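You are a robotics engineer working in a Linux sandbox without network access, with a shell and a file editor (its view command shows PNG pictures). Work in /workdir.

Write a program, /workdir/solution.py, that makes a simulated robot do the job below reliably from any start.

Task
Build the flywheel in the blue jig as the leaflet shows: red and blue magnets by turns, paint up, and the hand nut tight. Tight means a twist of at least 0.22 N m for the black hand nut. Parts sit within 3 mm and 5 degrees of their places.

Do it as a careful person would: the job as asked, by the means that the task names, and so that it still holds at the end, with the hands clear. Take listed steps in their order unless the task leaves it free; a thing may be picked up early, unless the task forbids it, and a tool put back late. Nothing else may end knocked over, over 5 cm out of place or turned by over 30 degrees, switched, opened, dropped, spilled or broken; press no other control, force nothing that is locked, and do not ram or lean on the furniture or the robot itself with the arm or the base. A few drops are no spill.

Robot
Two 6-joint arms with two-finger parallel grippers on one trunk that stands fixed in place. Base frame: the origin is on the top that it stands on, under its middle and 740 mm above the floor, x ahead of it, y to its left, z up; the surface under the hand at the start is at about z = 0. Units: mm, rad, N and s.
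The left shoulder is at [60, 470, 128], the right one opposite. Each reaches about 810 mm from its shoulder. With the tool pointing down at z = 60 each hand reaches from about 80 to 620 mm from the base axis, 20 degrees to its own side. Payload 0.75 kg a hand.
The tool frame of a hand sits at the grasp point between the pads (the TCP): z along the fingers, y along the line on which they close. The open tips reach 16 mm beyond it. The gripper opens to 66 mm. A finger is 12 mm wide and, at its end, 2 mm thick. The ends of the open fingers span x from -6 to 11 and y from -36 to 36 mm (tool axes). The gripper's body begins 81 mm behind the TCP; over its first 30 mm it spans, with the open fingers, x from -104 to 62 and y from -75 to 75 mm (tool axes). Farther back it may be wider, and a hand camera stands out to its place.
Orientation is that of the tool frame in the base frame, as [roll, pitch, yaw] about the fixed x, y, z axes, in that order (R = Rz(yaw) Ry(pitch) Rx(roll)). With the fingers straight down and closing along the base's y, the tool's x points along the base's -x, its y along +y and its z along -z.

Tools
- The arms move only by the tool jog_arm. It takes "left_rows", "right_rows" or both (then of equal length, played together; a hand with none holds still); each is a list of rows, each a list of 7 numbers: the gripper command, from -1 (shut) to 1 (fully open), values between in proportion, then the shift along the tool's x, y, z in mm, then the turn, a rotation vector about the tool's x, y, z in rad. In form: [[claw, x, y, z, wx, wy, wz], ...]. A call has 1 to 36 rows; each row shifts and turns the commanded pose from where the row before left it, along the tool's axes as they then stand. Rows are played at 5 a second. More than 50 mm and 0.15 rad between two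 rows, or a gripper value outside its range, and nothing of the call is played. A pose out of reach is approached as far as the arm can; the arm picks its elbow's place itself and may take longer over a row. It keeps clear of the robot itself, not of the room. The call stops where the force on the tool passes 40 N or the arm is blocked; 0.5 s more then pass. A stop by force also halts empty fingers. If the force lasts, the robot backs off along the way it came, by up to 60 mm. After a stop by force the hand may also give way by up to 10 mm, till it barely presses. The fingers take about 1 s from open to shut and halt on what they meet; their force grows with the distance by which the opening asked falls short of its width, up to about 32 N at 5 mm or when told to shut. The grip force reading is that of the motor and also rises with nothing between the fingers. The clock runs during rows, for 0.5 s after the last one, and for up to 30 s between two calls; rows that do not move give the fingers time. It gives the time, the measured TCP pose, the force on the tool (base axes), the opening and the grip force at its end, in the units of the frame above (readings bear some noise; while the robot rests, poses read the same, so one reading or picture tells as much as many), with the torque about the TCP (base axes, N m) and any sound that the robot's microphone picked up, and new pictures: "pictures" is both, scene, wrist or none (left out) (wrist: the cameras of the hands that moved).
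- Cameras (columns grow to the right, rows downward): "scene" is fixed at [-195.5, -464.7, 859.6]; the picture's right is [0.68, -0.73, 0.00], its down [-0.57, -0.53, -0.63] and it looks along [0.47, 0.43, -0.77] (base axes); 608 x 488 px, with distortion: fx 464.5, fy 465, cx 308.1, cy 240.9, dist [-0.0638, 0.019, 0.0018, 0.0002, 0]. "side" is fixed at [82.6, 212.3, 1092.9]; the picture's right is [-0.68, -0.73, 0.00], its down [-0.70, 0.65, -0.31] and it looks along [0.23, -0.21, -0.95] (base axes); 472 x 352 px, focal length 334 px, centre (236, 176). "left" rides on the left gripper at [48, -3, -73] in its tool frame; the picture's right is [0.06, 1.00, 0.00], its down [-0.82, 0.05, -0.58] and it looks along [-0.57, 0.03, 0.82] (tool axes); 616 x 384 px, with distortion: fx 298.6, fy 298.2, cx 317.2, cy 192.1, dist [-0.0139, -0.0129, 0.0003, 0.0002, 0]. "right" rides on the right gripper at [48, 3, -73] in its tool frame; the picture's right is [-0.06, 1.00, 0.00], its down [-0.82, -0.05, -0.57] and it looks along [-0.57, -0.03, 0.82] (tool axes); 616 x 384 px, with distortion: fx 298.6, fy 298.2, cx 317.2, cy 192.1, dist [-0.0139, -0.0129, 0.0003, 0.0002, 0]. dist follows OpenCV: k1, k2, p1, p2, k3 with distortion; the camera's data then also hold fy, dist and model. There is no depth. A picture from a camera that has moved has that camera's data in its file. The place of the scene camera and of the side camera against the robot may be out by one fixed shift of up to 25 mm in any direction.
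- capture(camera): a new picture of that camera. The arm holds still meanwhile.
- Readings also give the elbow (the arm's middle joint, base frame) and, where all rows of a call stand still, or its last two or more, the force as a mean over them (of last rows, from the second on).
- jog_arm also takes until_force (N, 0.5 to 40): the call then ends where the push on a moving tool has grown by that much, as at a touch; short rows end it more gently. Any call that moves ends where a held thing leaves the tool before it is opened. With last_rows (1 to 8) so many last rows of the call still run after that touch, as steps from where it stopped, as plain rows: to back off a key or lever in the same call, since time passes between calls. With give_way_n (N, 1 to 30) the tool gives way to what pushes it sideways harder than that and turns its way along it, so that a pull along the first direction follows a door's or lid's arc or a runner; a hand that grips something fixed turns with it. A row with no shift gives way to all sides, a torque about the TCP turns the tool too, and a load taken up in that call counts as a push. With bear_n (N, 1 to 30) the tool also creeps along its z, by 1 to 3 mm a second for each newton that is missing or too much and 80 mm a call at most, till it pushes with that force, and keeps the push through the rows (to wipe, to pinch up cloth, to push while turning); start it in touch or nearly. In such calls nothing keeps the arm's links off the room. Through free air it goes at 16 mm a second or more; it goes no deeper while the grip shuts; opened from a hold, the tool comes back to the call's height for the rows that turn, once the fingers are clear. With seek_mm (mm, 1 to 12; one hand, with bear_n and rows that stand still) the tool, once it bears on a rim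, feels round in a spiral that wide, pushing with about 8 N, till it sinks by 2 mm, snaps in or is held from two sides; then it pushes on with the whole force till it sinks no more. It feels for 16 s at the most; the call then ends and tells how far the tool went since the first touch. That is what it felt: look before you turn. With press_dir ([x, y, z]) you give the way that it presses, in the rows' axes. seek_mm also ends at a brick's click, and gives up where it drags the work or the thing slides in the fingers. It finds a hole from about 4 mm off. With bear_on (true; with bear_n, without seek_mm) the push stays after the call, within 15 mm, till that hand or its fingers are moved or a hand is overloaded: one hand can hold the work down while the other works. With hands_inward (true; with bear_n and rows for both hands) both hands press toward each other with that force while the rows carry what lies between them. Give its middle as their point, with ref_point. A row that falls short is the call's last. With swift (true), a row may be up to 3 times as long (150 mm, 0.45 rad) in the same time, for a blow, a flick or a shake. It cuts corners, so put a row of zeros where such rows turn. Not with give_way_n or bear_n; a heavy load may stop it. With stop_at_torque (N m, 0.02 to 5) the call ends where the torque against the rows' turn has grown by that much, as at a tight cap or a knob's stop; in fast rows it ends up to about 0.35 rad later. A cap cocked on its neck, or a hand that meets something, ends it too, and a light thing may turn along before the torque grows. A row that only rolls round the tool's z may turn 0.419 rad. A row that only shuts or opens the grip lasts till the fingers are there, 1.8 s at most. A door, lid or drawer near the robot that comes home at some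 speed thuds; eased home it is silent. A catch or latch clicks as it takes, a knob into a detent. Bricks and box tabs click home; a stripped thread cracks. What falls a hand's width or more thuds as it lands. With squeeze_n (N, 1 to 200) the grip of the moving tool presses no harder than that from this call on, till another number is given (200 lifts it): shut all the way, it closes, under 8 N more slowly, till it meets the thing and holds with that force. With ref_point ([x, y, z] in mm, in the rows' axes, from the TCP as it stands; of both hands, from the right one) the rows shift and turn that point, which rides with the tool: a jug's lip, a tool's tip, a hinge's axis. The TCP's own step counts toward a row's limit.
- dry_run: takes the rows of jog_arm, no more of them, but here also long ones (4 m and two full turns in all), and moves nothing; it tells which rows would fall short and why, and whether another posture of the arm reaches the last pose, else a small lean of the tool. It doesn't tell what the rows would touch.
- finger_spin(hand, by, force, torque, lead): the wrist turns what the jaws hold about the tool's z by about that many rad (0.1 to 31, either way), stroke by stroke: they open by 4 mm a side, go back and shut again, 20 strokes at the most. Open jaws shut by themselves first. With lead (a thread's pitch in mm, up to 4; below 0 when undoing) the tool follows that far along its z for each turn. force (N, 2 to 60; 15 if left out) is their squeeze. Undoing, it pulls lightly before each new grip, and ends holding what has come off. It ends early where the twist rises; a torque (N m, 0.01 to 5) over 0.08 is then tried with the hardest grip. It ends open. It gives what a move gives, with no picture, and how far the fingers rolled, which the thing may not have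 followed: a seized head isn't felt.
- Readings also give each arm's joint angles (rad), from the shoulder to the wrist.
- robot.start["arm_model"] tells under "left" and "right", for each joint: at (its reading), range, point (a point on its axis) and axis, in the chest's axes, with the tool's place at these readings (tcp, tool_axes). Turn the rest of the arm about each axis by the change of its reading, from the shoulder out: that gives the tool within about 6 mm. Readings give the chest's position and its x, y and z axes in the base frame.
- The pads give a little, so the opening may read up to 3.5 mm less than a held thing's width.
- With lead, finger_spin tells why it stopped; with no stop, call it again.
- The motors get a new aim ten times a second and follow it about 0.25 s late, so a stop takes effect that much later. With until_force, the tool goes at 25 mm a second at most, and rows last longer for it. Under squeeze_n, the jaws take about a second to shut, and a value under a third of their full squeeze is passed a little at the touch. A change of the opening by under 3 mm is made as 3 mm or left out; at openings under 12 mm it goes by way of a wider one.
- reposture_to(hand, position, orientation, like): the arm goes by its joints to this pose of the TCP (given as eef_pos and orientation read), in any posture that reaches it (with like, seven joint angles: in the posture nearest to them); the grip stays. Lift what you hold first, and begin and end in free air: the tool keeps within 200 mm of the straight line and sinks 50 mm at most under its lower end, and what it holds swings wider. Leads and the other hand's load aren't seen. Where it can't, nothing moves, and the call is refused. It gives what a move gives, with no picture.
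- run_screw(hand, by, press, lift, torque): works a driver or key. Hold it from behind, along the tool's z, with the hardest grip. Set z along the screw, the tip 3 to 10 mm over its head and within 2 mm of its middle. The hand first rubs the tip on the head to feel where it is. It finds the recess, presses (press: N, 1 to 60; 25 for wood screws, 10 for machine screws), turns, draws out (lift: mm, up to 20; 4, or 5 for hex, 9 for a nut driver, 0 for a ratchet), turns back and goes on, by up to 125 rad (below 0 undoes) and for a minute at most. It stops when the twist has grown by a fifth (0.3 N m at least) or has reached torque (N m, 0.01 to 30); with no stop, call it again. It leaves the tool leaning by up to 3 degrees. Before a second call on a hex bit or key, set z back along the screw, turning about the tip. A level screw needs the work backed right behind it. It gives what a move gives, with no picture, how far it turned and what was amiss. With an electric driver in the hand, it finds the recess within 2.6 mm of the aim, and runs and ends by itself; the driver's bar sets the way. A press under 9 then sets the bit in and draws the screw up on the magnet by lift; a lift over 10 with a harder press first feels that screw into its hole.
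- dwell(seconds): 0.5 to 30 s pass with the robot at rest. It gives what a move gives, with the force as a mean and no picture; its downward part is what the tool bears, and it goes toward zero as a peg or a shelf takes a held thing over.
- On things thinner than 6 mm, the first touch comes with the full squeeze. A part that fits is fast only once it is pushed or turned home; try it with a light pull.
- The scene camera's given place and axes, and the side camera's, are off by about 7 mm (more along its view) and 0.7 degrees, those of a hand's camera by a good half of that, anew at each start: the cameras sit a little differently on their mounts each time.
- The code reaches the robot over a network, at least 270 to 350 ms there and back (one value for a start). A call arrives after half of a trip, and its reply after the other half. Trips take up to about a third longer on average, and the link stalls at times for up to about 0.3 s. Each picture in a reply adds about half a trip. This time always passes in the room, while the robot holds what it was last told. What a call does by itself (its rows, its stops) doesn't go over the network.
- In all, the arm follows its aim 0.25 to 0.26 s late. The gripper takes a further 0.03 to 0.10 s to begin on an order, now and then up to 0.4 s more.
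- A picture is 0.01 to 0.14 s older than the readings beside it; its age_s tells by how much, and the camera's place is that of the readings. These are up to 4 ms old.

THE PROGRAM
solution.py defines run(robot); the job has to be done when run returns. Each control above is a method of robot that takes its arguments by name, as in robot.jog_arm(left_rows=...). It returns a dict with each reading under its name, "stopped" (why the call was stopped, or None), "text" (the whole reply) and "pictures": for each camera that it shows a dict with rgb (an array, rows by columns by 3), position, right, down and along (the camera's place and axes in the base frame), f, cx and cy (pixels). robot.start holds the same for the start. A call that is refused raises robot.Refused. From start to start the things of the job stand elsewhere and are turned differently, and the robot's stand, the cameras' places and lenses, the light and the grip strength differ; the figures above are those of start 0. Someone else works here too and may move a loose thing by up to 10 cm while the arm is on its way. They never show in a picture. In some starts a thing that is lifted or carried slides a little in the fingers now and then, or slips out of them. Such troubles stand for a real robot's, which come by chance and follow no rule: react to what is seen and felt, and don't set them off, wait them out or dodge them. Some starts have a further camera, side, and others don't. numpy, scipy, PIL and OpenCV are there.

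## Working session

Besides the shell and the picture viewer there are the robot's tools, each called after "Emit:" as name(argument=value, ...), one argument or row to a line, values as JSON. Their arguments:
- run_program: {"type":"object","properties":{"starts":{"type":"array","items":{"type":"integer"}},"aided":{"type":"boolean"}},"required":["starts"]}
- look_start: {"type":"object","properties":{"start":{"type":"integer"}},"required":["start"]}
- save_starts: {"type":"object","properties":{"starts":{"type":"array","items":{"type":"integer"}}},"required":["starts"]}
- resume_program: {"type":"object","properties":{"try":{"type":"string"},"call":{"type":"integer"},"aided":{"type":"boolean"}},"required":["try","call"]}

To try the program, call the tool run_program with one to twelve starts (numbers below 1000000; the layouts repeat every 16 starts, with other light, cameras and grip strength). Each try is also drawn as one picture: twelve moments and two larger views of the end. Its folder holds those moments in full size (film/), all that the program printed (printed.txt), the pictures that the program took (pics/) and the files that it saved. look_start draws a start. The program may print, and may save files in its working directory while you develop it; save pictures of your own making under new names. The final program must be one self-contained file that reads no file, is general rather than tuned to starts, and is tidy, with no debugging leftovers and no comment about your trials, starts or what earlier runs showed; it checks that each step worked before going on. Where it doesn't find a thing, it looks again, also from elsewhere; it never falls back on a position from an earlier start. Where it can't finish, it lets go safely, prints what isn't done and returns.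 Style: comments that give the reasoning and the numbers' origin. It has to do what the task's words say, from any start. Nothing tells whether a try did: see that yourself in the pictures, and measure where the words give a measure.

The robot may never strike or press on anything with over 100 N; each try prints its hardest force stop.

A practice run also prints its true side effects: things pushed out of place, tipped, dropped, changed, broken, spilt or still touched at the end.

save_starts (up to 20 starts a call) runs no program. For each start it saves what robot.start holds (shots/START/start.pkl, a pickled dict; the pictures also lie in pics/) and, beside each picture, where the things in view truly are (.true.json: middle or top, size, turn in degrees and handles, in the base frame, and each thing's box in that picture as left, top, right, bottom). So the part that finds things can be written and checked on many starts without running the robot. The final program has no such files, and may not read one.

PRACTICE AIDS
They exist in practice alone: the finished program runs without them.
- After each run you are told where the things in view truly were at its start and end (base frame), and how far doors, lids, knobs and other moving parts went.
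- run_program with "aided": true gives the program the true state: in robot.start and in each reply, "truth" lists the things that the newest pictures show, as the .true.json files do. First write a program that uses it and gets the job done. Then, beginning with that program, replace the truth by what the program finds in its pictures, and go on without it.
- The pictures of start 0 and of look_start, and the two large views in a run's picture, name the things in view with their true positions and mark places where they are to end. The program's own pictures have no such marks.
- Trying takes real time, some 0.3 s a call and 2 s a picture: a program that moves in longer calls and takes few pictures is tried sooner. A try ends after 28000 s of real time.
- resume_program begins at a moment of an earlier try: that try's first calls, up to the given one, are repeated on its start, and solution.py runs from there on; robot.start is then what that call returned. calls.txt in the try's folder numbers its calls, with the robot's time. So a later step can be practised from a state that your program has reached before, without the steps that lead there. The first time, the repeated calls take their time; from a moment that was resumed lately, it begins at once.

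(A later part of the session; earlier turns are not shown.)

```bash
cd /workdir/runs; grep -h "survey" 022_*/out.txt | cut -c1-260; grep "measure" 022_start127/out.txt | cut -c1-80 | tail -22
```

```text
28 122 survey 24 views; jig (324.2 7.2 0.0 t0.0 h-0.2) [('m', '(9.9 -189.6 0.0 t0.0 h0.0)'), ('r', '(24.4 -336.3 0.0 t0.0 h0.1)')] leaflet (244.4 -13.7 1.4 t0.5 h-1.4)
30 141 survey 26 views; jig (271.0 -141.9 0.0 t0.0 h-0.0) [('m', '(9.6 -189.6 0.0 t0.0 h0.0)'), ('r', '(24.6 -334.4 0.0 t0.0 h0.0)')] leaflet (216.8 -61.8 2.7 t0.8 h-1.9)
30 137 survey 26 views; jig (313.6 -190.6 0.0 t0.0 h-0.2) [('m', '(9.5 -189.5 0.0 t0.0 h-0.0)'), ('r', '(25.4 -333.7 0.0 t0.0 h0.0)')] leaflet (231.9 -6.8 2.2 t0.5 h0.9)
31 139 survey 25 views; jig (216.1 11.0 0.0 t0.0 h-0.2) [('m', '(10.7 -190.2 0.0 t0.0 h0.1)'), ('r', '(26.2 -335.0 0.0 t0.0 h0.0)')] leaflet (236.2 58.3 3.1 t0.5 h-0.5)
31 137 survey 27 views; jig (322.6 12.5 0.0 t0.0 h0.3) [('m', '(9.6 -189.7 0.0 t0.0 h0.0)'), ('r', '(25.1 -334.9 0.0 t0.0 h0.0)')] leaflet (219.6 -14.3 2.3 t0.8 h-4.7)
30 136 survey 26 views; jig (276.7 8.7 0.0 t0.0 h-0.5) [('m', '(10.2 -190.3 0.0 t0.0 h-0.0)'), ('r', '(25.5 -335.1 0.0 t0.0 h-0.1)')] leaflet (205.5 1.3 3.7 t0.5 h-1.2)
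30 136 survey 26 views; jig (326.2 -189.9 0.0 t0.0 h0.1) [('m', '(9.3 -189.5 0.0 t0.0 h-0.1)'), ('r', '(24.7 -334.9 0.0 t0.0 h-0.0)')] leaflet (209.2 -31.2 2.0 t0.9 h4.9)
31 145 survey 27 views; jig (274.9 59.1 0.0 t0.0 h-0.5) [('m', '(10.7 -190.0 0.0 t0.0 h0.1)'), ('r', '(26.0 -334.8 0.0 t0.0 h0.0)')] leaflet (218.6 21.4 4.2 t0.6 h0.2)
31 137 survey 27 views; jig (325.3 -96.2 0.0 t0.0 h-0.9) [('m', '(10.0 -189.8 0.0 t0.0 h0.1)'), ('r', '(24.5 -335.1 0.0 t0.0 h0.0)')] leaflet (226.5 -12.8 3.1 t0.8 h-6.1)
31 141 survey 26 views; jig (320.1 -40.7 0.0 t0.0 h-0.0) [('m', '(9.6 -189.9 0.0 t0.0 h-0.0)'), ('r', '(24.8 -335.1 0.0 t0.0 h0.0)')] leaflet (235.6 2.0 4.4 t0.7 h2.1)
32 139 survey 28 views; jig (323.1 -42.7 0.0 t0.0 h-0.3) [('m', '(9.7 -190.0 0.0 t0.0 h-0.0)'), ('r', '(25.0 -334.8 0.0 t0.0 h-0.0)')] leaflet (208.4 -30.7 3.4 t0.6 h-5.7)
29 126 survey 24 views; jig (268.3 60.4 0.0 t0.0 h0.4) [('m', '(25.4 -333.3 0.0 t0.0 h-0.2)')] leaflet (233.2 -7.4 3.1 t0.8 h-5.0)
2 9   measure jig right 0.92 0.87
3 14   measure jig right 0.90 0.90
4 19   measure jig right 0.95 0.96
5 26   measure jig right 0.87 0.91
6 30   measure jig right 0.82 0.90
9 38   measure jig right 0.83 0.74
10 41   measure jig right 0.86 1.00
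15 63   measure jig right 0.88 0.67
16 67   measure jig right 0.88 0.87
20 87   measure rivet rack right 0.89 0.64
22 97   measure jig left 0.91 0.89
23 102   measure jig left 0.84 0.91
24 108   measure jig left 0.86 0.88
```

```bash
cd /workdir && ls && wc -l src/* && cp -r src src_023
```

```text
build.py
dev
pics
runs
shots
solution.py
src
src_016
src_018
src_022
start0
   196 src/a_geometry.py
   299 src/b_shapes.py
   315 src/c_vision.py
   127 src/d_calibration.py
   237 src/e_arms.py
   179 src/f_parts.py
   314 src/g_bench.py
   287 src/h_planner.py
   784 src/i_job.py
  2738 total
```

```bash
cd /workdir && cat src/g_*.py
```

```text
# ------------------------------------------------------------------- bench

def post(radius, height):
    return Shape([tube(0, radius, 0, height)], [arc(radius, z, step=radius / 3) for z in (0, height)])


# The robot's own feet, and the pole in its middle.
ROBOT_PARTS = [(post(52, 110), np.eye(4)), (post(35, 500), np.eye(4))] + [
    (shape, shift(*at[:2])) for at in SHOULDER.values() for shape in (post(108, 14), post(72, 130))]
# The parts lie within this box round the jig. Beyond it are the wall and other people's benches.
AREA = np.array([[-330, -540], [390, 500]])
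WALLS = Shape([block(415, 999, -999, 999, 0, 999), block(250, 999, -999, -640, 0, 400)])


def peaks(image, least):
    """Pixel positions of the local maxima over `least`, highest first."""
    rows, columns = np.nonzero((image >= cv2.dilate(image, np.ones((7, 7)))) & (image > least))
    return np.c_[columns, rows][np.argsort(-image[rows, columns])]


def blobs(picture, evidence, radius, least=25):
    """Where the evidence gathers in patches the size of a thing with this radius (mm), on the table."""
    scale = picture.focal[0] / norm(picture.ground(picture.centre, 0) - picture.pose[:3, 3]).clip(120, 1200)
    step = int(1 + radius * scale / 12)
    small = cv2.resize(evidence, None, fx=1 / step, fy=1 / step, interpolation=cv2.INTER_AREA).astype(np.float32)
    return (peaks(cv2.GaussianBlur(small, (0, 0), .6 * radius * scale / step), least) + .5) * step - .5


class Bench:
    """Where everything is, as far as it has been seen."""

    def __init__(self, calibration):
        self.calibration = calibration
        self.fixtures = {}  # shapes by name; the calibration keeps their places
        self.leaflet = None
        self.loose, self.seated = [], []
        self.doubtful = {name: [] for name in KINDS}  # finds that came next in the survey
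        self.mistaken = []  # parts that a closer look didn't bear out
        self.least_marks = dict.fromkeys(KINDS, .15)  # that a closer look has to give

    def jig(self):
        return self.calibration.place("jig")

    def assembly(self, but=None):
        return [(JIG, np.eye(4))] + [(part.kind.shape, part.pose) for part in self.seated if part is not but]

    def built(self, but=None):
        """The jig with all that is in it, in the base frame."""
        return [(shape, self.jig() @ pose) for shape, pose in self.assembly(but)]

    def has(self, name):
        return any(part.kind.name == name for part in self.seated)

    def guide(self, step):
        return next((part for part in self.seated if part.kind.name == step.guide), None)

    def offset(self, step):
        """How far the part that guides a step's parts, and with it their seats, is from where the leaflet has it."""
        guide = self.guide(step)
        return guide.pose @ inverse(guide.seat) if guide else np.eye(4)

    def free_seats(self, step):
        """The step's free seats, in each turn that fits."""
        taken = [part.seat for part in self.seated if part.kind.name == step.name]
        free = [seat for seat in step.seats if all(norm((seat - other)[:3, 3]) > 1 for other in taken)]
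        free = free[:max(DEV_LIMITS.get(step.name, 99) - len(taken), 0)]  #DEV
        return (np.reshape(free, (-1, 1, 4, 4)) @ turns(KINDS[step.name].symmetry)).reshape(-1, 4, 4)

    @contextmanager
    def without(self, part):
        """The bench as it will be once that part has been taken."""
        loose, self.loose = self.loose, [other for other in self.loose if other is not part]
        yield
        self.loose = loose

    def racks(self):
        return [(shape, self.calibration.place(name)) for name, shape in self.fixtures.items() if name != "jig"]

    def furniture(self):
        """What never holds a part. Until the leaflet is found it is taken to stand as near as it can."""
        if "jig" not in self.fixtures:
            return ROBOT_PARTS
        return ROBOT_PARTS + [(LEAFLET, self.jig() @ shift(190) if self.leaflet is None else self.leaflet)]

    def strewn(self, but=None):
        return [(part.kind.shape, part.pose) for part in self.loose if part is not but]

    def obstacles(self, but=None):
        found = self.furniture() + self.racks() + self.strewn(but)
        if "jig" in self.fixtures:
            found += self.built(but) + [(WALLS, self.jig())]
        return found

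    def screens(self, point, but=None):
        """What may hide a thing at this point."""
        return [(shape, pose) for shape, pose in self.obstacles(but)
                if norm(apply(pose, shape.middle) - point) < shape.radius + 50 and shape is not WALLS]

    def hidden(self, points, eye, but=None):
        """Which of the points something hides from the eye."""
        hidden = np.zeros(len(points), bool)
        for shape, pose in self.obstacles(but):
            back = inverse(pose)
            hidden |= shape.hides(apply(back, points), apply(back, eye))
        return hidden

    def holds(self, point):
        local = apply(inverse(self.jig()), point)[:2]
        return (AREA[0] < local).all() and (local < AREA[1]).all()

    def tops(self, points):
        """How high the jig, what is in it or a rack stands under each of these points."""
        heights = np.arange(1, 75)
        columns = (points[:, None] * (1, 1, 0) + np.outer(heights - .5, UP)).reshape(-1, 3)
        solid = np.zeros(len(columns), bool)
        for shape, pose in self.built() + self.racks():
            if norm((points - apply(pose, shape.middle))[:, :2]).min() < shape.bound:
                solid |= shape.distance(apply(inverse(pose), columns)) < 0
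        return (solid.reshape(len(points), -1) * heights).max(1)

    def floors(self, point, thin):
        """The heights at which a part could rest near this point. A thin one stands in
        a rack's slot, which is as deep as the rack's flanges are high."""
        around = point + grid([-7, 0, 7], [-7, 0, 7], [0])
        tops = self.tops(around)
        for shape, pose in self.racks() * thin:
            tops[shape.distance(apply(inverse(pose), around * (1, 1, 0) + UP)) < 0] = FLANGE_TOP
        return np.unique(tops)

    def sight(self, view, name, screens=(), but=None):
        """Fits a fixed thing, the jig with all that is in it, where the calibration expects it."""
        shape, pose = self.fixtures[name], self.calibration.place(name)
        sighting = view.update().sighting(self.assembly(but) if name == "jig" else shape, screens)
        doubt = 2 * view.doubt(apply(pose, shape.middle), name) + spread(1, .7, .2, .3)
        rough = doubt[2] > 5
        poses = [shift(z=h * doubt[2]) @ pose @ rot(2, a * doubt[5]) for h, a in grid(*[(-.7, 0, .7) if rough else [0]] * 2)]
        fits = [sighting.refine(start, doubt, pose, COARSE if rough else FINE)
                for _, start in sighting.search(poses, 1.3 * norm(doubt[:2 + rough]), keep=2)]
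        return sighting, max(fits, key=lambda fit: fit.support)

    def measure(self, view, name):
        """Takes a fixed thing into the calibration if it shows well in the view."""
        if view.update().share(self.fixtures[name], self.calibration.place(name)) < .4:
            return False
        sighting, fit = self.sight(view, name)
        log("  measure", name, view.hand, "%.2f %.2f" % (fit.support, fit.seen))  #DEV
        if fit.support < .6 or fit.seen < .4:
            return False
        self.calibration.add(view.hand, view.q, sighting, fit, name)
        self.calibration.solve(2)
        return True

    def spot_jig(self, picture):
        """The jig's pose in a picture from any camera, as (support, pose). Of the two ways
        round that it looks alike, it stands with its key toward the worker."""
        sighting, best = Sighting(picture, picture.pose, JIG), (0, None)
        for uv in blobs(picture, picture.colour("blue") * picture.free, 80)[:4]:
            point = picture.ground(uv, PLATE_TOP)
            pose = sighting.search(shift(*point[:2]) @ rot(2, -np.pi / 2) @ turns(30, np.pi), 80)[0][1]
            fit = sighting.refine(pose, spread(20, 20, 3, 4), tolerances=COARSE)
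            if fit.seen > .55 and fit.support > best[0] and 100 < point[0] < 550 and abs(point[1]) < 400:
                best = fit.support, shift(*fit.pose[:2, 3]) @ rot(2, heading(fit.pose))
        picture.forget()
        return best

    def add_fixture(self, name, shape, pose):
        self.fixtures[name] = shape
        self.calibration.add_place(name, pose)

    def find_leaflet(self, views):
        """The leaflet stands somewhere behind the jig, facing the worker. Its distance is told by its size,
        not by the table's height. That is good to about 4 mm, so it is taken to stand that much nearer."""
        middle, fits = self.jig() @ shift(210), []
        poses = [middle @ shift(0, y) @ rot(2, a * DEG) for y, a in grid([-70, 0, 70], range(-10, 11, 2))]
        for view in views:
            if view.update().share(LEAFLET, middle) > .3:
                sighting = view.sighting(LEAFLET)
                rough = sighting.search(poses, 60)[0][1]
                near = [rough @ shift(z=z) @ rot(2, a * DEG) for z, a in grid([-16, -8, 0, 8, 16], [-2, 0, 2])]
                fits.append(sighting.best(near, 35, spread(20, 10, 1, 3), keep=2))
                view.picture.forget()
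        fit = max(fits, key=lambda f: f.mark, default=None)
        if fit and fit.mark > .2:
            x, y, z = fit.pose[:3, 3]
            self.leaflet = shift(x - z * np.tan(LEAFLET_LEAN) - 4, y) @ rot(2, heading(fit.pose))

    def find_rack(self, views, name, shape):
        """The racks are cream and screwed down square to the jig."""
        found = []
        for view in views:
            picture, sighting = view.update().picture, view.sighting(shape)
            for uv in blobs(picture, picture.colour("cream") * self.table(view), shape.radius * .7, 15)[:3]:
                point = picture.ground(uv, RACK_TOP)
                if self.holds(point) and all(rack.distance(apply(inverse(at), point)) > 10 for rack, at in self.racks()):
                    likeness, pose = sighting.search([shift(*point[:2]) @ rot(2, heading(self.jig()))], 60)[0]
                    fit = sighting.refine(pose, spread(3, 2, .5, 2))
                    found.append((likeness * fit.support * (fit.seen > .55), fit.pose))
            picture.forget()
        mark, pose = max(found, key=lambda f: f[0], default=(0, None))
        if mark > .3:
            self.add_fixture(name, shape, pose)

    def table(self, view):
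        """The pixels that show the table and the racks, and whatever hasn't been found on them."""
        return view.picture.beside(self.furniture() + self.strewn() + self.built())

    def unexplained(self, view, but=None):
        """The same with the jig, but without the edges and screws that are known to be there."""
        picture = view.picture
        if ("unexplained", but) not in picture.maps:
            mask = picture.maps["unexplained", but] = picture.beside(self.furniture() + self.strewn(but))
            for shape, pose in self.racks() + [(JIG, self.jig())]:
                for screw in shape.screws:
                    picture.cover(apply(inverse(picture.pose) @ pose, arc(4.5, screw[2], *screw[:2])[:, :3]), mask, 1)
            for members, pose in self.racks() + [(self.assembly(), self.jig())]:
                edges = carried(pose, view.sighting(members).edges(pose))
                ends = picture.project(edges[:, None, :3] + edges[:, None, 3:] * [[-3.5], [3.5]])
                cv2.polylines(mask, list(ends[picture.inside(ends, -20).all(1)].round().astype(np.int32)), False, 0, 4)
        return picture.maps["unexplained", but]

    def credit(self, view, kind, pose, but=None):
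        """How much a part's likeness counts. A rivet mirrors what is round it, so it has no colour and a faint outline, which
        counts only where unexplained edges are denser on it than round it: by 0.15 to 0.5, against under 0.1 for look-alikes."""
        if kind.name != "rivet":
            return 1.
        picture, mask = view.picture, self.unexplained(view, but)
        corners, edges = apply(inverse(picture.pose) @ pose, kind.shape.corners), picture.clear_edges()
        beyond = np.ones((3, *mask.shape), np.uint8)
        for area, margin in zip(beyond, (1.5, 2.5, 9)):
            picture.cover(corners, area, round(margin * picture.focal[0] / max(corners[0, 2], 50)))
        within, around = beyond[0] == 0, (beyond[1] > beyond[2]) & (mask > 0)
        excess = (edges[within] * mask[within]).sum() / (within.sum() + 1) - edges[around].sum() / (around.sum() + 20)
        return np.interp(excess, (.05, .19), (.1, 1.1))

    def hints(self, view, kind, thorough):
        """Places at which this view may show a part of the kind. A thorough search includes the jig."""
        picture, shape, table = view.picture, kind.shape, self.table(view)
        radius, height = norm(shape.corners[:, :2]).max(), shape.middle[2]
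        if kind.large and not kind.tint:  # a smooth, pale ring gives no hint, so every place is tried
            points = apply(self.jig(), grid(*(np.arange(*ends, radius) for ends in AREA.T), [height]))
            points = list(points[picture.sees(points)])
        else:
            evidence = picture.colour(kind.tint) * table if kind.tint else picture.clutter(self.unexplained(view) * table)
            points = [picture.ground(uv, height) for uv in blobs(picture, evidence, radius, 8 if kind.large else 20)[:10]]
        if thorough and view.share(JIG, self.jig()) > .2:
            for uv in blobs(picture, picture.clutter(self.unexplained(view) * (1 - table)), radius, 12)[:8]:
                ray = np.array([picture.ground(uv, z) for z in range(74, 0, -2)])
                points.append(ray[np.argmax(ray[:, 2] < self.tops(ray) + 6)])
        return [p for p in points if self.holds(p) and norm(p - picture.pose[:3, 3]) < 520]

    def standings(self, kind, point, attitude):
        """For each floor near the point, poses that cover the ways a part may look there, upright or in that attitude."""
        looks = kind.looks(5, attitude)
        return [shift(*point[:2], z) @ looks for z in self.floors(point, attitude is None and bool(kind.tumbled))]

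    def possible(self, kind, pose, but=None):
        """Whether there is room for a part of the kind, and something to rest on. This tells
        a small part from the stud, a screw, the corner of another part or a drawing in the leaflet."""
        corners = apply(pose, kind.shape.corners)
        if kind.large:
            solid = self.furniture() + self.built() + self.racks()
            return all(shape.distance(apply(inverse(at), corners)).min() > -6 for shape, at in solid)
        core, gap = apply(pose, kind.shape.core), corners[:, 2].min()
        taken, sure = np.zeros(len(core), bool), [(p.kind.shape, p.pose) for p in self.loose if p is not but and p.likeness > .45]
        for shape, at in self.furniture() + self.built() + self.racks() + sure:
            if norm(apply(at, shape.middle) - core[0]) < shape.bound + 50:
                local = apply(inverse(at), core)
                taken |= (shape.distance(local) < 0) & (shape.hollows.distance(local) > 0 if shape.hollows else True)
                taken |= (norm(local[:, None] - shape.screws) < 5).any(1)
                gap = min(gap, shape.distance(apply(inverse(at), corners)).min())
        log("     overlap %.2f gap %.1f" % (taken.mean(), gap), level=2)  #DEV
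        self.dev = taken.mean(), gap  #DEV
        return taken.mean() < .17 and gap < 4

    def candidates(self, view, kind, thorough=False):
        """What looks like a part of the kind in this view, as (likeness, pose, view). A thorough search includes tumbled ones."""
        shape, found = kind.shape, []
        for point in self.hints(view.update(), kind, thorough):
            sighting = view.sighting(shape, self.screens(point))
            for attitude in (None, *kind.tumbled * thorough):
                likeness, pose = sighting.search(np.vstack(self.standings(kind, point, attitude)), .6 * shape.radius + 4)[0]
                if likeness > .12 and self.possible(kind, pose):
                    found.append((likeness * (1 if attitude is None else .9) * self.credit(view, kind, pose) ** .5, pose, view))
        view.picture.forget()
        return found

    def judge(self, kind, candidates, views):
        """The candidates as parts, the likeliest first. Each is judged by all the views
        that have a free sight of it, since stains and shadows fit in few."""
        shape, parts = kind.shape, []
        for likeness, pose, source in sorted(candidates, key=lambda f: -f[0])[:40]:
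            point = apply(pose, shape.middle)
            done = parts + [part for part in self.mistaken + self.loose if part.kind is kind]
            if any(norm((part.middle() - point)[:2]) < .6 * shape.radius + 4 for part in done):
                continue
            screens, marks = self.screens(point), [.3]
            for view in views:
                sighting = view.sighting(shape, screens)
                near = norm(point - sighting.eye) < 520
                if view is source or near and view.share(shape, pose) > .9 and len(sighting.edges(pose)) > 15:
                    mark, slid = sighting.slide(pose, 3 + 2 * norm((view.doubt(point) + source.doubt(point))[:3]))
                    marks.append(mark * self.credit(view, kind, slid) ** .5)
            parts.append(Part(kind, pose, (np.mean(marks) + likeness) / 2))
        for view in views:
            view.picture.forget()
        return [part for part in sorted(parts, key=lambda p: -p.likeness) if part.likeness > .22]

    def scan(self, views, kind, wanted):
        """Takes the likeliest parts of the kind in these views into the list of loose ones."""
        parts = self.judge(kind, [found for view in views for found in self.candidates(view, kind)], views)
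        self.loose += parts[:wanted]
        self.doubtful[kind.name] = parts[wanted:2 * wanted + 1]
```

```bash
cd /workdir && cat src/i_*.py | sed -n 1,400p
```

```text
# --------------------------------------------------------------------- job

# Paces in mm a row: an empty hand, a laden one, near things, and into a fit.
BRISK, LADEN, NEAR, GENTLE = 46, 32, 14, 6
# Where a part is tried, aside of where its fit seems to be (mm). The fits' mouths catch it
# from 0.7 to 1.5 mm off, and the arm lands about 0.7 mm from its aim.
PECKS = np.vstack([np.zeros((3, 2)), ring_of(1, 0, 6)[[0, 3, 1, 4, 2, 5], :2], np.zeros((3, 2))])
# The nut's thread (mm a turn), and the wrist's range for a stroke.
LEAD, STROKE_START, STROKE_END = 1.25, -2.25, 2.75
# The twist to reach, in N m: the 0.22 that is asked for, the wrist's friction of up to 0.15, and a margin.
TIGHT = .55


def nearer_hands(point):
    return sorted(SIDE, key=lambda hand: norm(SHOULDER[hand] - point))


class Worker:
    """Moves and looks with one arm at a time, while the other waits out of the way."""

    def __init__(self, robot):
        self.robot, self.rig = robot, Rig(robot)
        self.bench = Bench(self.rig.calibration)
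        self.planner = Planner(self.rig.calibration, self.bench)
        self.hand, self.parked = "left", set()
        self.held = None
        self.gripped = None  # the held part's fit when it was last seen to move in the fingers

    @property
    def arm(self):
        return self.rig.arms[self.hand]

    def tool(self):
        return self.rig.tool(self.hand)

    def move(self, poses, pace, **options):
        self.rig.straight(self.hand, poses, pace, **options)

    def travel(self, goal, opening=None, look=False):
        points = swept_points(max(self.arm.opening, opening or 0), self.held)
        path = self.planner.route(self.hand, self.tool(), goal, points)
        self.parked.discard(self.hand)
        self.rig.follow(self.hand, path, LADEN if self.held else BRISK, opening, look)

    def withdraw(self):
        """Rises straight up till the hand, with its fingers open, and its load are over all that is near."""
        tool, points = self.tool(), swept_points(FULL_OPENING, self.held)
        tops = [apply(pose, shape.corners)[:, 2].max() for shape, pose in self.bench.obstacles()
                if shape.distance(apply(inverse(pose), tool[:3, 3] * (1, 1, 0) + UP)) < 40]
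        level = min(max(tops, default=0), STUD_TOP + 10) + 12
        self.rig.follow(self.hand, self.planner.raised(self.hand, tool, points, max(level, 40)), NEAR)

    def park(self):
        """Before its own shoulder a hand is beyond the other's reach."""
        if self.hand not in self.parked:
            self.travel(shift(*SHOULDER[self.hand][:2]) @ shift(240, 0, 200) @ downward(0, 0), FULL_OPENING)
            self.parked.add(self.hand)

    def use(self, hand):
        if hand != self.hand:
            self.park()
            self.hand = hand

    def look_at(self, points, distance, like=None, **wishes):
        like = self.tool() if like is None else like
        tool = self.planner.view_pose(self.hand, np.reshape(points, (-1, 3)), distance, like, **wishes)
        if tool is None:
            raise Trouble("there is no place to look from")
        self.travel(tool, FULL_OPENING, look=True)
        return self.rig.view

    def sweep(self, hand, points, weights, height, least):
        """Yields views of the table, each time the one that shows most of the weighted points for the way
        to it, till none shows `least`. What has been seen loses its weight."""
        self.use(hand)
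        picture, tools = self.rig.look(hand).picture, self.planner.lookouts(hand, height)
        cameras = tools @ self.rig.calibration.mount(hand)
        local = apply(inverse(cameras), points)
        uv = picture.pixels(local)
        # A rivet can be made out from up to 130 mm farther than straight below the camera.
        shown = (picture.inside(uv, 20) & (sample(cv2.erode(picture.free, np.ones((25, 25))), uv) > 0)
                 & (norm(local) < height + 200) & (local[..., 2] > 0))
        joints = self.rig.calibration.joints(hand, tools)
        while True:
            gains = shown @ weights
            best = (gains / (1.5 + (abs(joints - self.arm.q) * (2, 2, 2, 1, 1, 1)).max(1))).argmax()
            if gains[best] < least:
                return
            with suppress(Trouble):
                self.travel(tools[best], FULL_OPENING, look=True)
                weights[shown[best]] *= .5 * self.bench.hidden(points[shown[best]], cameras[best, :3, 3]) + .03
                yield self.rig.view
            shown[best] = False


class Surveyor(Worker):
    """Finds the jig, calibrates the arms on it and finds the parts."""

    def find_jig(self):
        pictures = self.robot.start["pictures"]
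        for hand in SIDE:
            if not self.rig.place_camera(hand, pictures[hand]):
                self.use(hand)
                self.park()
                self.rig.place_camera(hand, self.rig.look(hand).data)
        fixed = [name for name in ("scene", "side") if name in pictures]
        support, pose = max((self.bench.spot_jig(Picture(pictures[name])) for name in fixed), key=lambda f: f[0])
        if support < .6:
            for hand in SIDE:
                self.use(hand)
                self.park()
            support, pose = max((self.bench.spot_jig(Picture(self.robot.capture(camera=name)["pictures"][name]))
                                 for name in fixed), key=lambda f: f[0])
        if support < .5:
            raise Defeat("the jig wasn't found")
        self.bench.add_fixture("jig", JIG, pose)

    def calibrate(self, hand, turns_and_pitches):
        """Views of the jig with the wrist turned and pitched in several ways tell the joints' errors apart."""
        self.use(hand)
        views, good = [], 0
        for count, (turn, pitch) in enumerate(np.array(turns_and_pitches * 2) * DEG):
            if count >= len(turns_and_pitches) and good > 2:
                break
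            middle = apply(self.bench.jig(), JIG.middle)
            bearing = np.arctan2(*(middle - SHOULDER[hand])[1::-1])
            with suppress(Trouble):
                views.append(self.look_at(middle, 210, downward(bearing + turn, pitch)))
                good += self.bench.measure(views[-1], "jig")
        if good < 2:
            raise Defeat(f"the {hand} arm couldn't be calibrated")
        return views

    def table_points(self):
        points = apply(self.bench.jig(), grid(*(np.arange(*ends, 30) for ends in AREA.T), [10]))
        return points[clearance(shift(*points.T), np.zeros((1, 4)), self.bench.furniture(), -50) > 0]

    def survey(self):
        bench = self.bench
        self.find_jig()
        views = self.calibrate("right", [(0, -5), (50, 25), (110, 0), (-40, 20), (-100, 0)])
        for aside in (0, -90, 90):
            if bench.leaflet is None:
                with suppress(Trouble):
                    views.append(self.look_at(apply(bench.jig(), (185, aside, 20)), 300, downward(0, 25 * DEG)))
                    bench.find_leaflet(views[-1:])
        points = self.table_points()
        weights = np.ones(len(points))
        for hand in ("right", "left"):
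            if hand == "left":
                views += self.calibrate("left", [(0, 0), (-60, 10), (60, 10)])
            for view in self.sweep(hand, points, weights, 170, 9):
                bench.measure(view, "jig")
                views.append(view)
            if hand == "right":
                for name, shape in (("magnet rack", MAGNET_RACK), ("rivet rack", RIVET_RACK)):
                    bench.find_rack(views, name, shape)
                    for view in views if name in bench.fixtures else ():
                        bench.measure(view, name)
                        view.picture.forget()
        self.rig.calibration.fix("jig")
        bench.find_leaflet(views)
        log("survey", len(views), "views; jig", pose_text(bench.jig()), [(n, pose_text(inverse(bench.jig()) @ p)) for n, p in zip("mr", [p for _, p in bench.racks()])], "leaflet", None if bench.leaflet is None else pose_text(inverse(bench.jig()) @ bench.leaflet))  #DEV
        for kind in KINDS.values():
            bench.scan(views, kind, sum(len(step.seats) for step in STEPS if step.name == kind.name))
        log_parts(self)  #DEV

    def refit(self, view, part, poses, reach, lean=1, turn=6):
        """The best fit of a loose part from these poses. Far from the jig the calibration may be out by
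        some mm in height, which the apparent size of the large parts shows."""
        kind = part.kind
        sighting = view.update().sighting(kind.shape, self.bench.screens(part.middle(), part))
        found = [pose for _, pose in sighting.search(poses, reach, keep=5)]
        pose = next((pose for pose in found if self.bench.possible(kind, pose, part)), found[0])
        fit = sighting.best(shift(z=[-3, 0, 3] if kind.large else [0]) @ pose, 4, spread(2, 1 + kind.large, lean, turn))
        if turn > 2:
            fit.pose = kind.turned(sighting, fit.pose)
        log("   fit", kind.name, "%.2f = %.2f %.2f, %.2f" % (fit.mark, fit.likeness, fit.support, fit.seen), pose_text(fit.pose), pose_text(difference(part.pose, fit.pose, kind.shape.middle)))  #DEV
        snap("fit %s t%.0f" % (kind.name, tilt(fit.pose) / DEG), sighting, fit.pose)  #DEV
        return fit

    def guesses(self, view, part):
        """Yields a fit for each way that a part may rest, the usual ones first, with how much it counts."""
        kind, fits = part.kind, []
        reach = 14 + .2 * kind.shape.radius
        for attitude in (None, *kind.tumbled):
            for poses in self.bench.standings(kind, part.middle(), attitude):
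                fits.append(self.refit(view, part, poses, reach))
                yield fits[-1], 1 if attitude is None else .9
        fits.append(self.refit(view, part, [part.pose], reach))
        yield fits[-1], .85
        for fit in sorted(fits, key=lambda f: -f.mark)[:2]:
            yield self.refit(view, part, kind.leaning(fit.pose), 8, lean=5), .8

    def rating(self, view, part, fit):
        """How surely a fit shows a loose part."""
        return fit.mark * self.bench.possible(part.kind, fit.pose, part) * self.bench.credit(view, part.kind, fit.pose, part)

    def examine(self, part, like=None):
        """Looks closely at a loose part and fits it anew; returns whether it is there. Where one
        view leaves a doubt, a second one settles it, as a wrong guess has the wrong parallax."""
        distance, least, guesses = 125 + part.kind.shape.radius, self.bench.least_marks[part.kind.name], []
        view = self.look_at(part.middle(), distance, like, but=part)
        for fit, weight in self.guesses(view, part):
            guesses.append((self.rating(view, part, fit) * weight, weight, fit.pose))
            if weight == 1 and guesses[-1][0] > .45:
                part.pose, part.likeness = fit.pose, 1 + fit.mark
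                return True
        guesses = sorted((guess for guess in guesses if guess[0] > .7 * least), key=lambda guess: -guess[0])[:4]
        if not guesses:
            return False
        middle = apply(guesses[0][2], part.kind.shape.middle)
        view = self.look_at(middle, distance, but=part, slant=25 * DEG, unlike=[view.picture.pose])
        fits = [self.refit(view, part, [pose], 2.5, 1 if weight > .8 else 3, 2) for _, weight, pose in guesses]
        marks = [np.sqrt(first * self.rating(view, part, fit) * weight) for (first, weight, _), fit in zip(guesses, fits)]
        log("   marks", np.array(marks))  #DEV
        if max(marks) > least:
            part.pose, part.likeness = fits[np.argmax(marks)].pose, 1 + max(marks)
        return max(marks) > least

    def confirm(self, parts):
        """Takes the first of these finds that a closer look bears out into the list of loose parts."""
        for part in parts:
            log("  found", part.kind.name, "%.2f" % part.likeness, pose_text(part.pose))  #DEV
            with suppress(Trouble):
                if self.examine(part):
                    self.bench.loose.append(part)
                    return True
            self.bench.mistaken.append(part)
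        return False

    def search(self, kind, near, radius):
        """Searches the table within about that radius of a point for one more part of the kind."""
        log("SEARCH", kind.name, near, radius)  #DEV
        points, bench = self.table_points(), self.bench
        weights = np.exp(-.5 * (norm(points - near) / radius) ** 4)
        for hand in sorted(SIDE, key=lambda hand: norm(SHOULDER[hand] - near) - 200 * (hand == self.hand)):
            views, candidates = [], []
            for view in self.sweep(hand, points, weights, 130, 1.5) if weights.sum() > 6 else ():
                views.append(view)
                new = bench.candidates(view, kind, thorough=True)
                candidates += new
                if self.confirm(bench.judge(kind, [c for c in new if c[0] > .58], views)[:1]):
                    return True
            if self.confirm(bench.judge(kind, candidates, views)[:2 + len(views) // 4]):
                return True
        return False


class Handler(Surveyor):
    """Takes parts up and puts them down."""

    def sense(self, anew=False):
        """The held part's fit in the newest picture, and whether it has slid or swung in the fingers.
        What lies behind it has edges too, so only a clearly better fit counts as such a change."""
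        held, kind = self.held, self.held.kind
        sighting = self.rig.view.update().in_hand(kind.shape, self.bench.screens(apply(self.tool(), held.middle())))
        loose = np.array([1, .3, 1, (2 + 2 * kind.large) * DEG, 3 * DEG, 3 * DEG])
        fit, changed = sighting.refine(held.pose, loose if anew else loose / 2, self.gripped.pose, COARSE[3:]), anew
        if anew or fit.support < self.gripped.support - .1:
            def shifted(swings, slides):
                pads = shift(PAD_MIDDLE, 0, TIP - 3)
                return sighting.best([pads @ shift(z=z) @ rot(1, a * DEG) @ rot(0, b * DEG) @ inverse(pads) @ held.pose
                                      for a, b, z in grid(swings, held.hold.tips, slides)], 4, loose)

            others = [shifted(range(-12, 13, 4), [0])]
            if fit.support < .5:  # it may have slid, or swung far round between the pads
                others.append(shifted(range(-6, 7, 6) if held.hold.round_axis else range(-78, 79, 6), [0, 5]))
            other = max(others, key=lambda f: f.evidence)
            log("    searched %.2f %.0f vs %.2f %.0f" % (other.support, other.evidence, fit.support, fit.evidence), pose_text(difference(held.pose, other.pose, kind.shape.middle)), level=2)  #DEV
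            if other.evidence > fit.evidence + 6 and other.support > fit.support + .05:
                fit, changed = other, True
            # A magnet shows little but its top, and less of that once it has slid, so the share of its edges decides.
            for slide in (3, 6) if kind.name.endswith("magnet") and fit.support < .75 else ():
                other = shifted(range(-18, 19, 6), [slide])
                if other.support > max(fit.support + .15, .78):
                    fit, changed = other, True
        log("   feel %.2f %.2f" % (fit.support, fit.seen), pose_text(difference(held.pose, fit.pose, kind.shape.middle)), "*" * changed)  #DEV
        snap("feel " + kind.name, sighting, fit.pose)  #DEV
        return (fit, changed) if fit.support > .35 else (Fit(held.pose), False)

    def feel(self, anew=False):
        """Notes how the held part, hanging free, sits in the fingers."""
        fit, changed = self.sense(anew)
        self.held.pose = fit.pose
        if changed:
            self.gripped = fit

    def closes_on(self, hold):
        width = self.rig.grip(self.hand, 0)
        log("   grip %.1f of %.1f" % (width, hold.width))  #DEV
        return hold.fits(width)

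    def pick(self, part, plan):
        kind, grasp = part.kind, part.pose @ plan.grip
        part.shunned += (grasp,)
        rise = part.corners()[:, 2].max() + 10 - apply(grasp, hand_points(plan.opening))[:, 2].min()
        self.travel(shift(z=rise) @ grasp, plan.opening, look=True)
        fit = self.refit(self.rig.view, part, [part.pose], 5, turn=2)
        if fit.mark < .1:
            raise Trouble(f"the {kind.name} has gone")
        part.pose = fit.pose
        grasp = part.pose @ plan.grip
        self.move([shift(z=rise - 4) @ grasp, grasp], NEAR, touching=True)
        for allowed in (1.3, 2):
            miss = difference(self.tool(), grasp, (0, 0, TIP))[:3]
            log("   at", miss)  #DEV
            if norm(miss) > 5:
                raise Trouble("the fingers met something")
            if norm(miss) > allowed:
                self.move(grasp, NEAR, touching=True)
        part.misses += 1
        if not self.closes_on(plan.hold):
            raise Trouble(f"the fingers didn't close on the {kind.name}")
        # The pads centre the part along their closing line.
        in_hand = inverse(self.tool()) @ part.pose
        in_hand = shift(y=(inverse(plan.grip) - in_hand)[1] @ np.r_[plan.grip[:3, 3], 1]) @ in_hand
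        held = Part(kind, in_hand, tries=part.tries, hold=plan.hold)
        self.arm.load = [(5, held.middle(), kind.mass)]
        # It counts as held only once it has come up; what is stuck, or fixed, is let go again.
        self.move(shift(z=28) @ self.tool(), NEAR, look=True)
        self.bench.loose.remove(part)
        self.held, self.gripped = held, Fit(in_hand, np.ones(1))
        self.feel(anew=True)

    def release(self, extra=0.):
        opening, self.held, self.arm.load = self.held.hold.width + RELEASE + .5 + extra, None, []
        self.rig.grip(self.hand, opening)
        self.withdraw()

    def aim(self, pose):
        """The tool's pose that puts the held part there."""
        return pose @ inverse(self.held.pose)

    def put_down(self, pose):
        held = self.held
        self.travel(self.aim(shift(z=15) @ pose), look=True)
        self.feel()
        # Aiming a little too low makes sure that the part stands before it is let go; a small one would swing.
        self.move([self.aim(shift(z=z) @ pose) for z in (8, -2 if held.kind.large else -.5)], GENTLE, touching=True)
        log("   put down", pose_text(difference(pose, self.tool() @ held.pose)))  #DEV
        self.bench.loose.append(Part(held.kind, shift(*(self.tool() @ held.pose - pose)[:2, 3]) @ pose, 2, held.tries))
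        self.release(10)

    def lay_down(self):
        """Puts the held part on a free place: upright, else on its side, else as it hangs in the fingers."""
        held, kind = self.held, self.held.kind
        for attitude in (None, *kind.laid):
            for plan in self.planner.stagings(self.hand, held, attitude):
                return self.put_down(plan.spot)
        for spot in self.planner.free_spots([self.hand], kind.shape.bound + 15):
            tool = downward(np.arctan2(*(spot - SHOULDER[self.hand])[1::-1]), 0)
            lowest = apply(tool, np.vstack([held.corners(), hand_points(0)]))[:, 2].min()
            return self.put_down(shift(*(spot - apply(tool, held.middle()))[:2], 1 - lowest) @ tool @ held.pose)
        raise Defeat(f"there is no room to put the {kind.name} down")


class Fitter(Handler):
    """Sets parts into the jig and checks them there."""

    def sight_jig(self, but=None):
        """Where the jig is by the newest picture, for the arm as it stands now, and what else may hide things in it."""
        view, bench = self.rig.view.update(), self.bench
        screens = [(self.held.kind.shape, view.tool @ self.held.pose)] if self.held else []
        sighting, fit = bench.sight(view, "jig", screens + ([(but.kind.shape, bench.jig() @ but.pose)] if but else []), but)
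        log("   jig %.2f %.2f" % (fit.support, fit.seen), pose_text(difference(bench.jig(), fit.pose, (0, 0, 45))))  #DEV
        snap("jig", sighting, fit.pose)  #DEV
        return fit.pose if fit.support > .4 else bench.jig()

    def in_jig(self, jig, part):
        """A part that has been set in, as the newest picture shows it in the frame of that pose of the jig."""
        view = self.rig.view
        screens = [(self.held.kind.shape, inverse(jig) @ view.tool @ self.held.pose)] if self.held else []
        return Sighting(view.picture, inverse(jig) @ view.picture.pose, part.kind.shape, self.bench.assembly(part) + screens)

    def sight_seat(self, step):
        """Measures the held part, the jig, and the part that guides the held one, which has some play and
        may have been pushed round. Returns the jig's pose."""
        self.feel()
        jig, guide = self.sight_jig(), self.bench.guide(step)
        if guide:
            sighting = self.in_jig(jig, guide)
            # A rib's ridge and eaves look alike and lie 3 degrees apart, so a clearly better fit aside wins.
            angles = np.array([0, -1.5, 1.5, -3, 3, -4.5, 4.5, -6, 6][:9 if guide.kind.name == "cage" else 1]) * DEG
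            fits = [sighting.refine(pose, spread(.15, .3, .05, 1), tolerances=COARSE[4:]) for pose in guide.pose @ rot(2, angles)]
            fit = max(fits, key=lambda f: f.evidence + 3 * (f is fits[0]))
            log("   guide %.2f %.2f" % (fit.support, fit.seen), pose_text(difference(guide.seat, fit.pose)))  #DEV
            snap("guide", sighting, fit.pose)  #DEV
            if fit.support > .45:
                guide.settle(fit.pose)
        return jig

    def release_height(self, place):
        """How far over its seat the held part is let go. A finger that opens against a rim
        kicks the work, so it gets 3.5 mm of room, which is twice what the arm may be off by."""
        heights = np.arange(0, self.held.kind.drops[-1] + .1, .5)
        rooms = clearance(self.aim(shift(z=heights) @ place), swept_points(self.held.hold.width + RELEASE), self.bench.built())
        log("   room %.1f" % rooms.max())  #DEV
```

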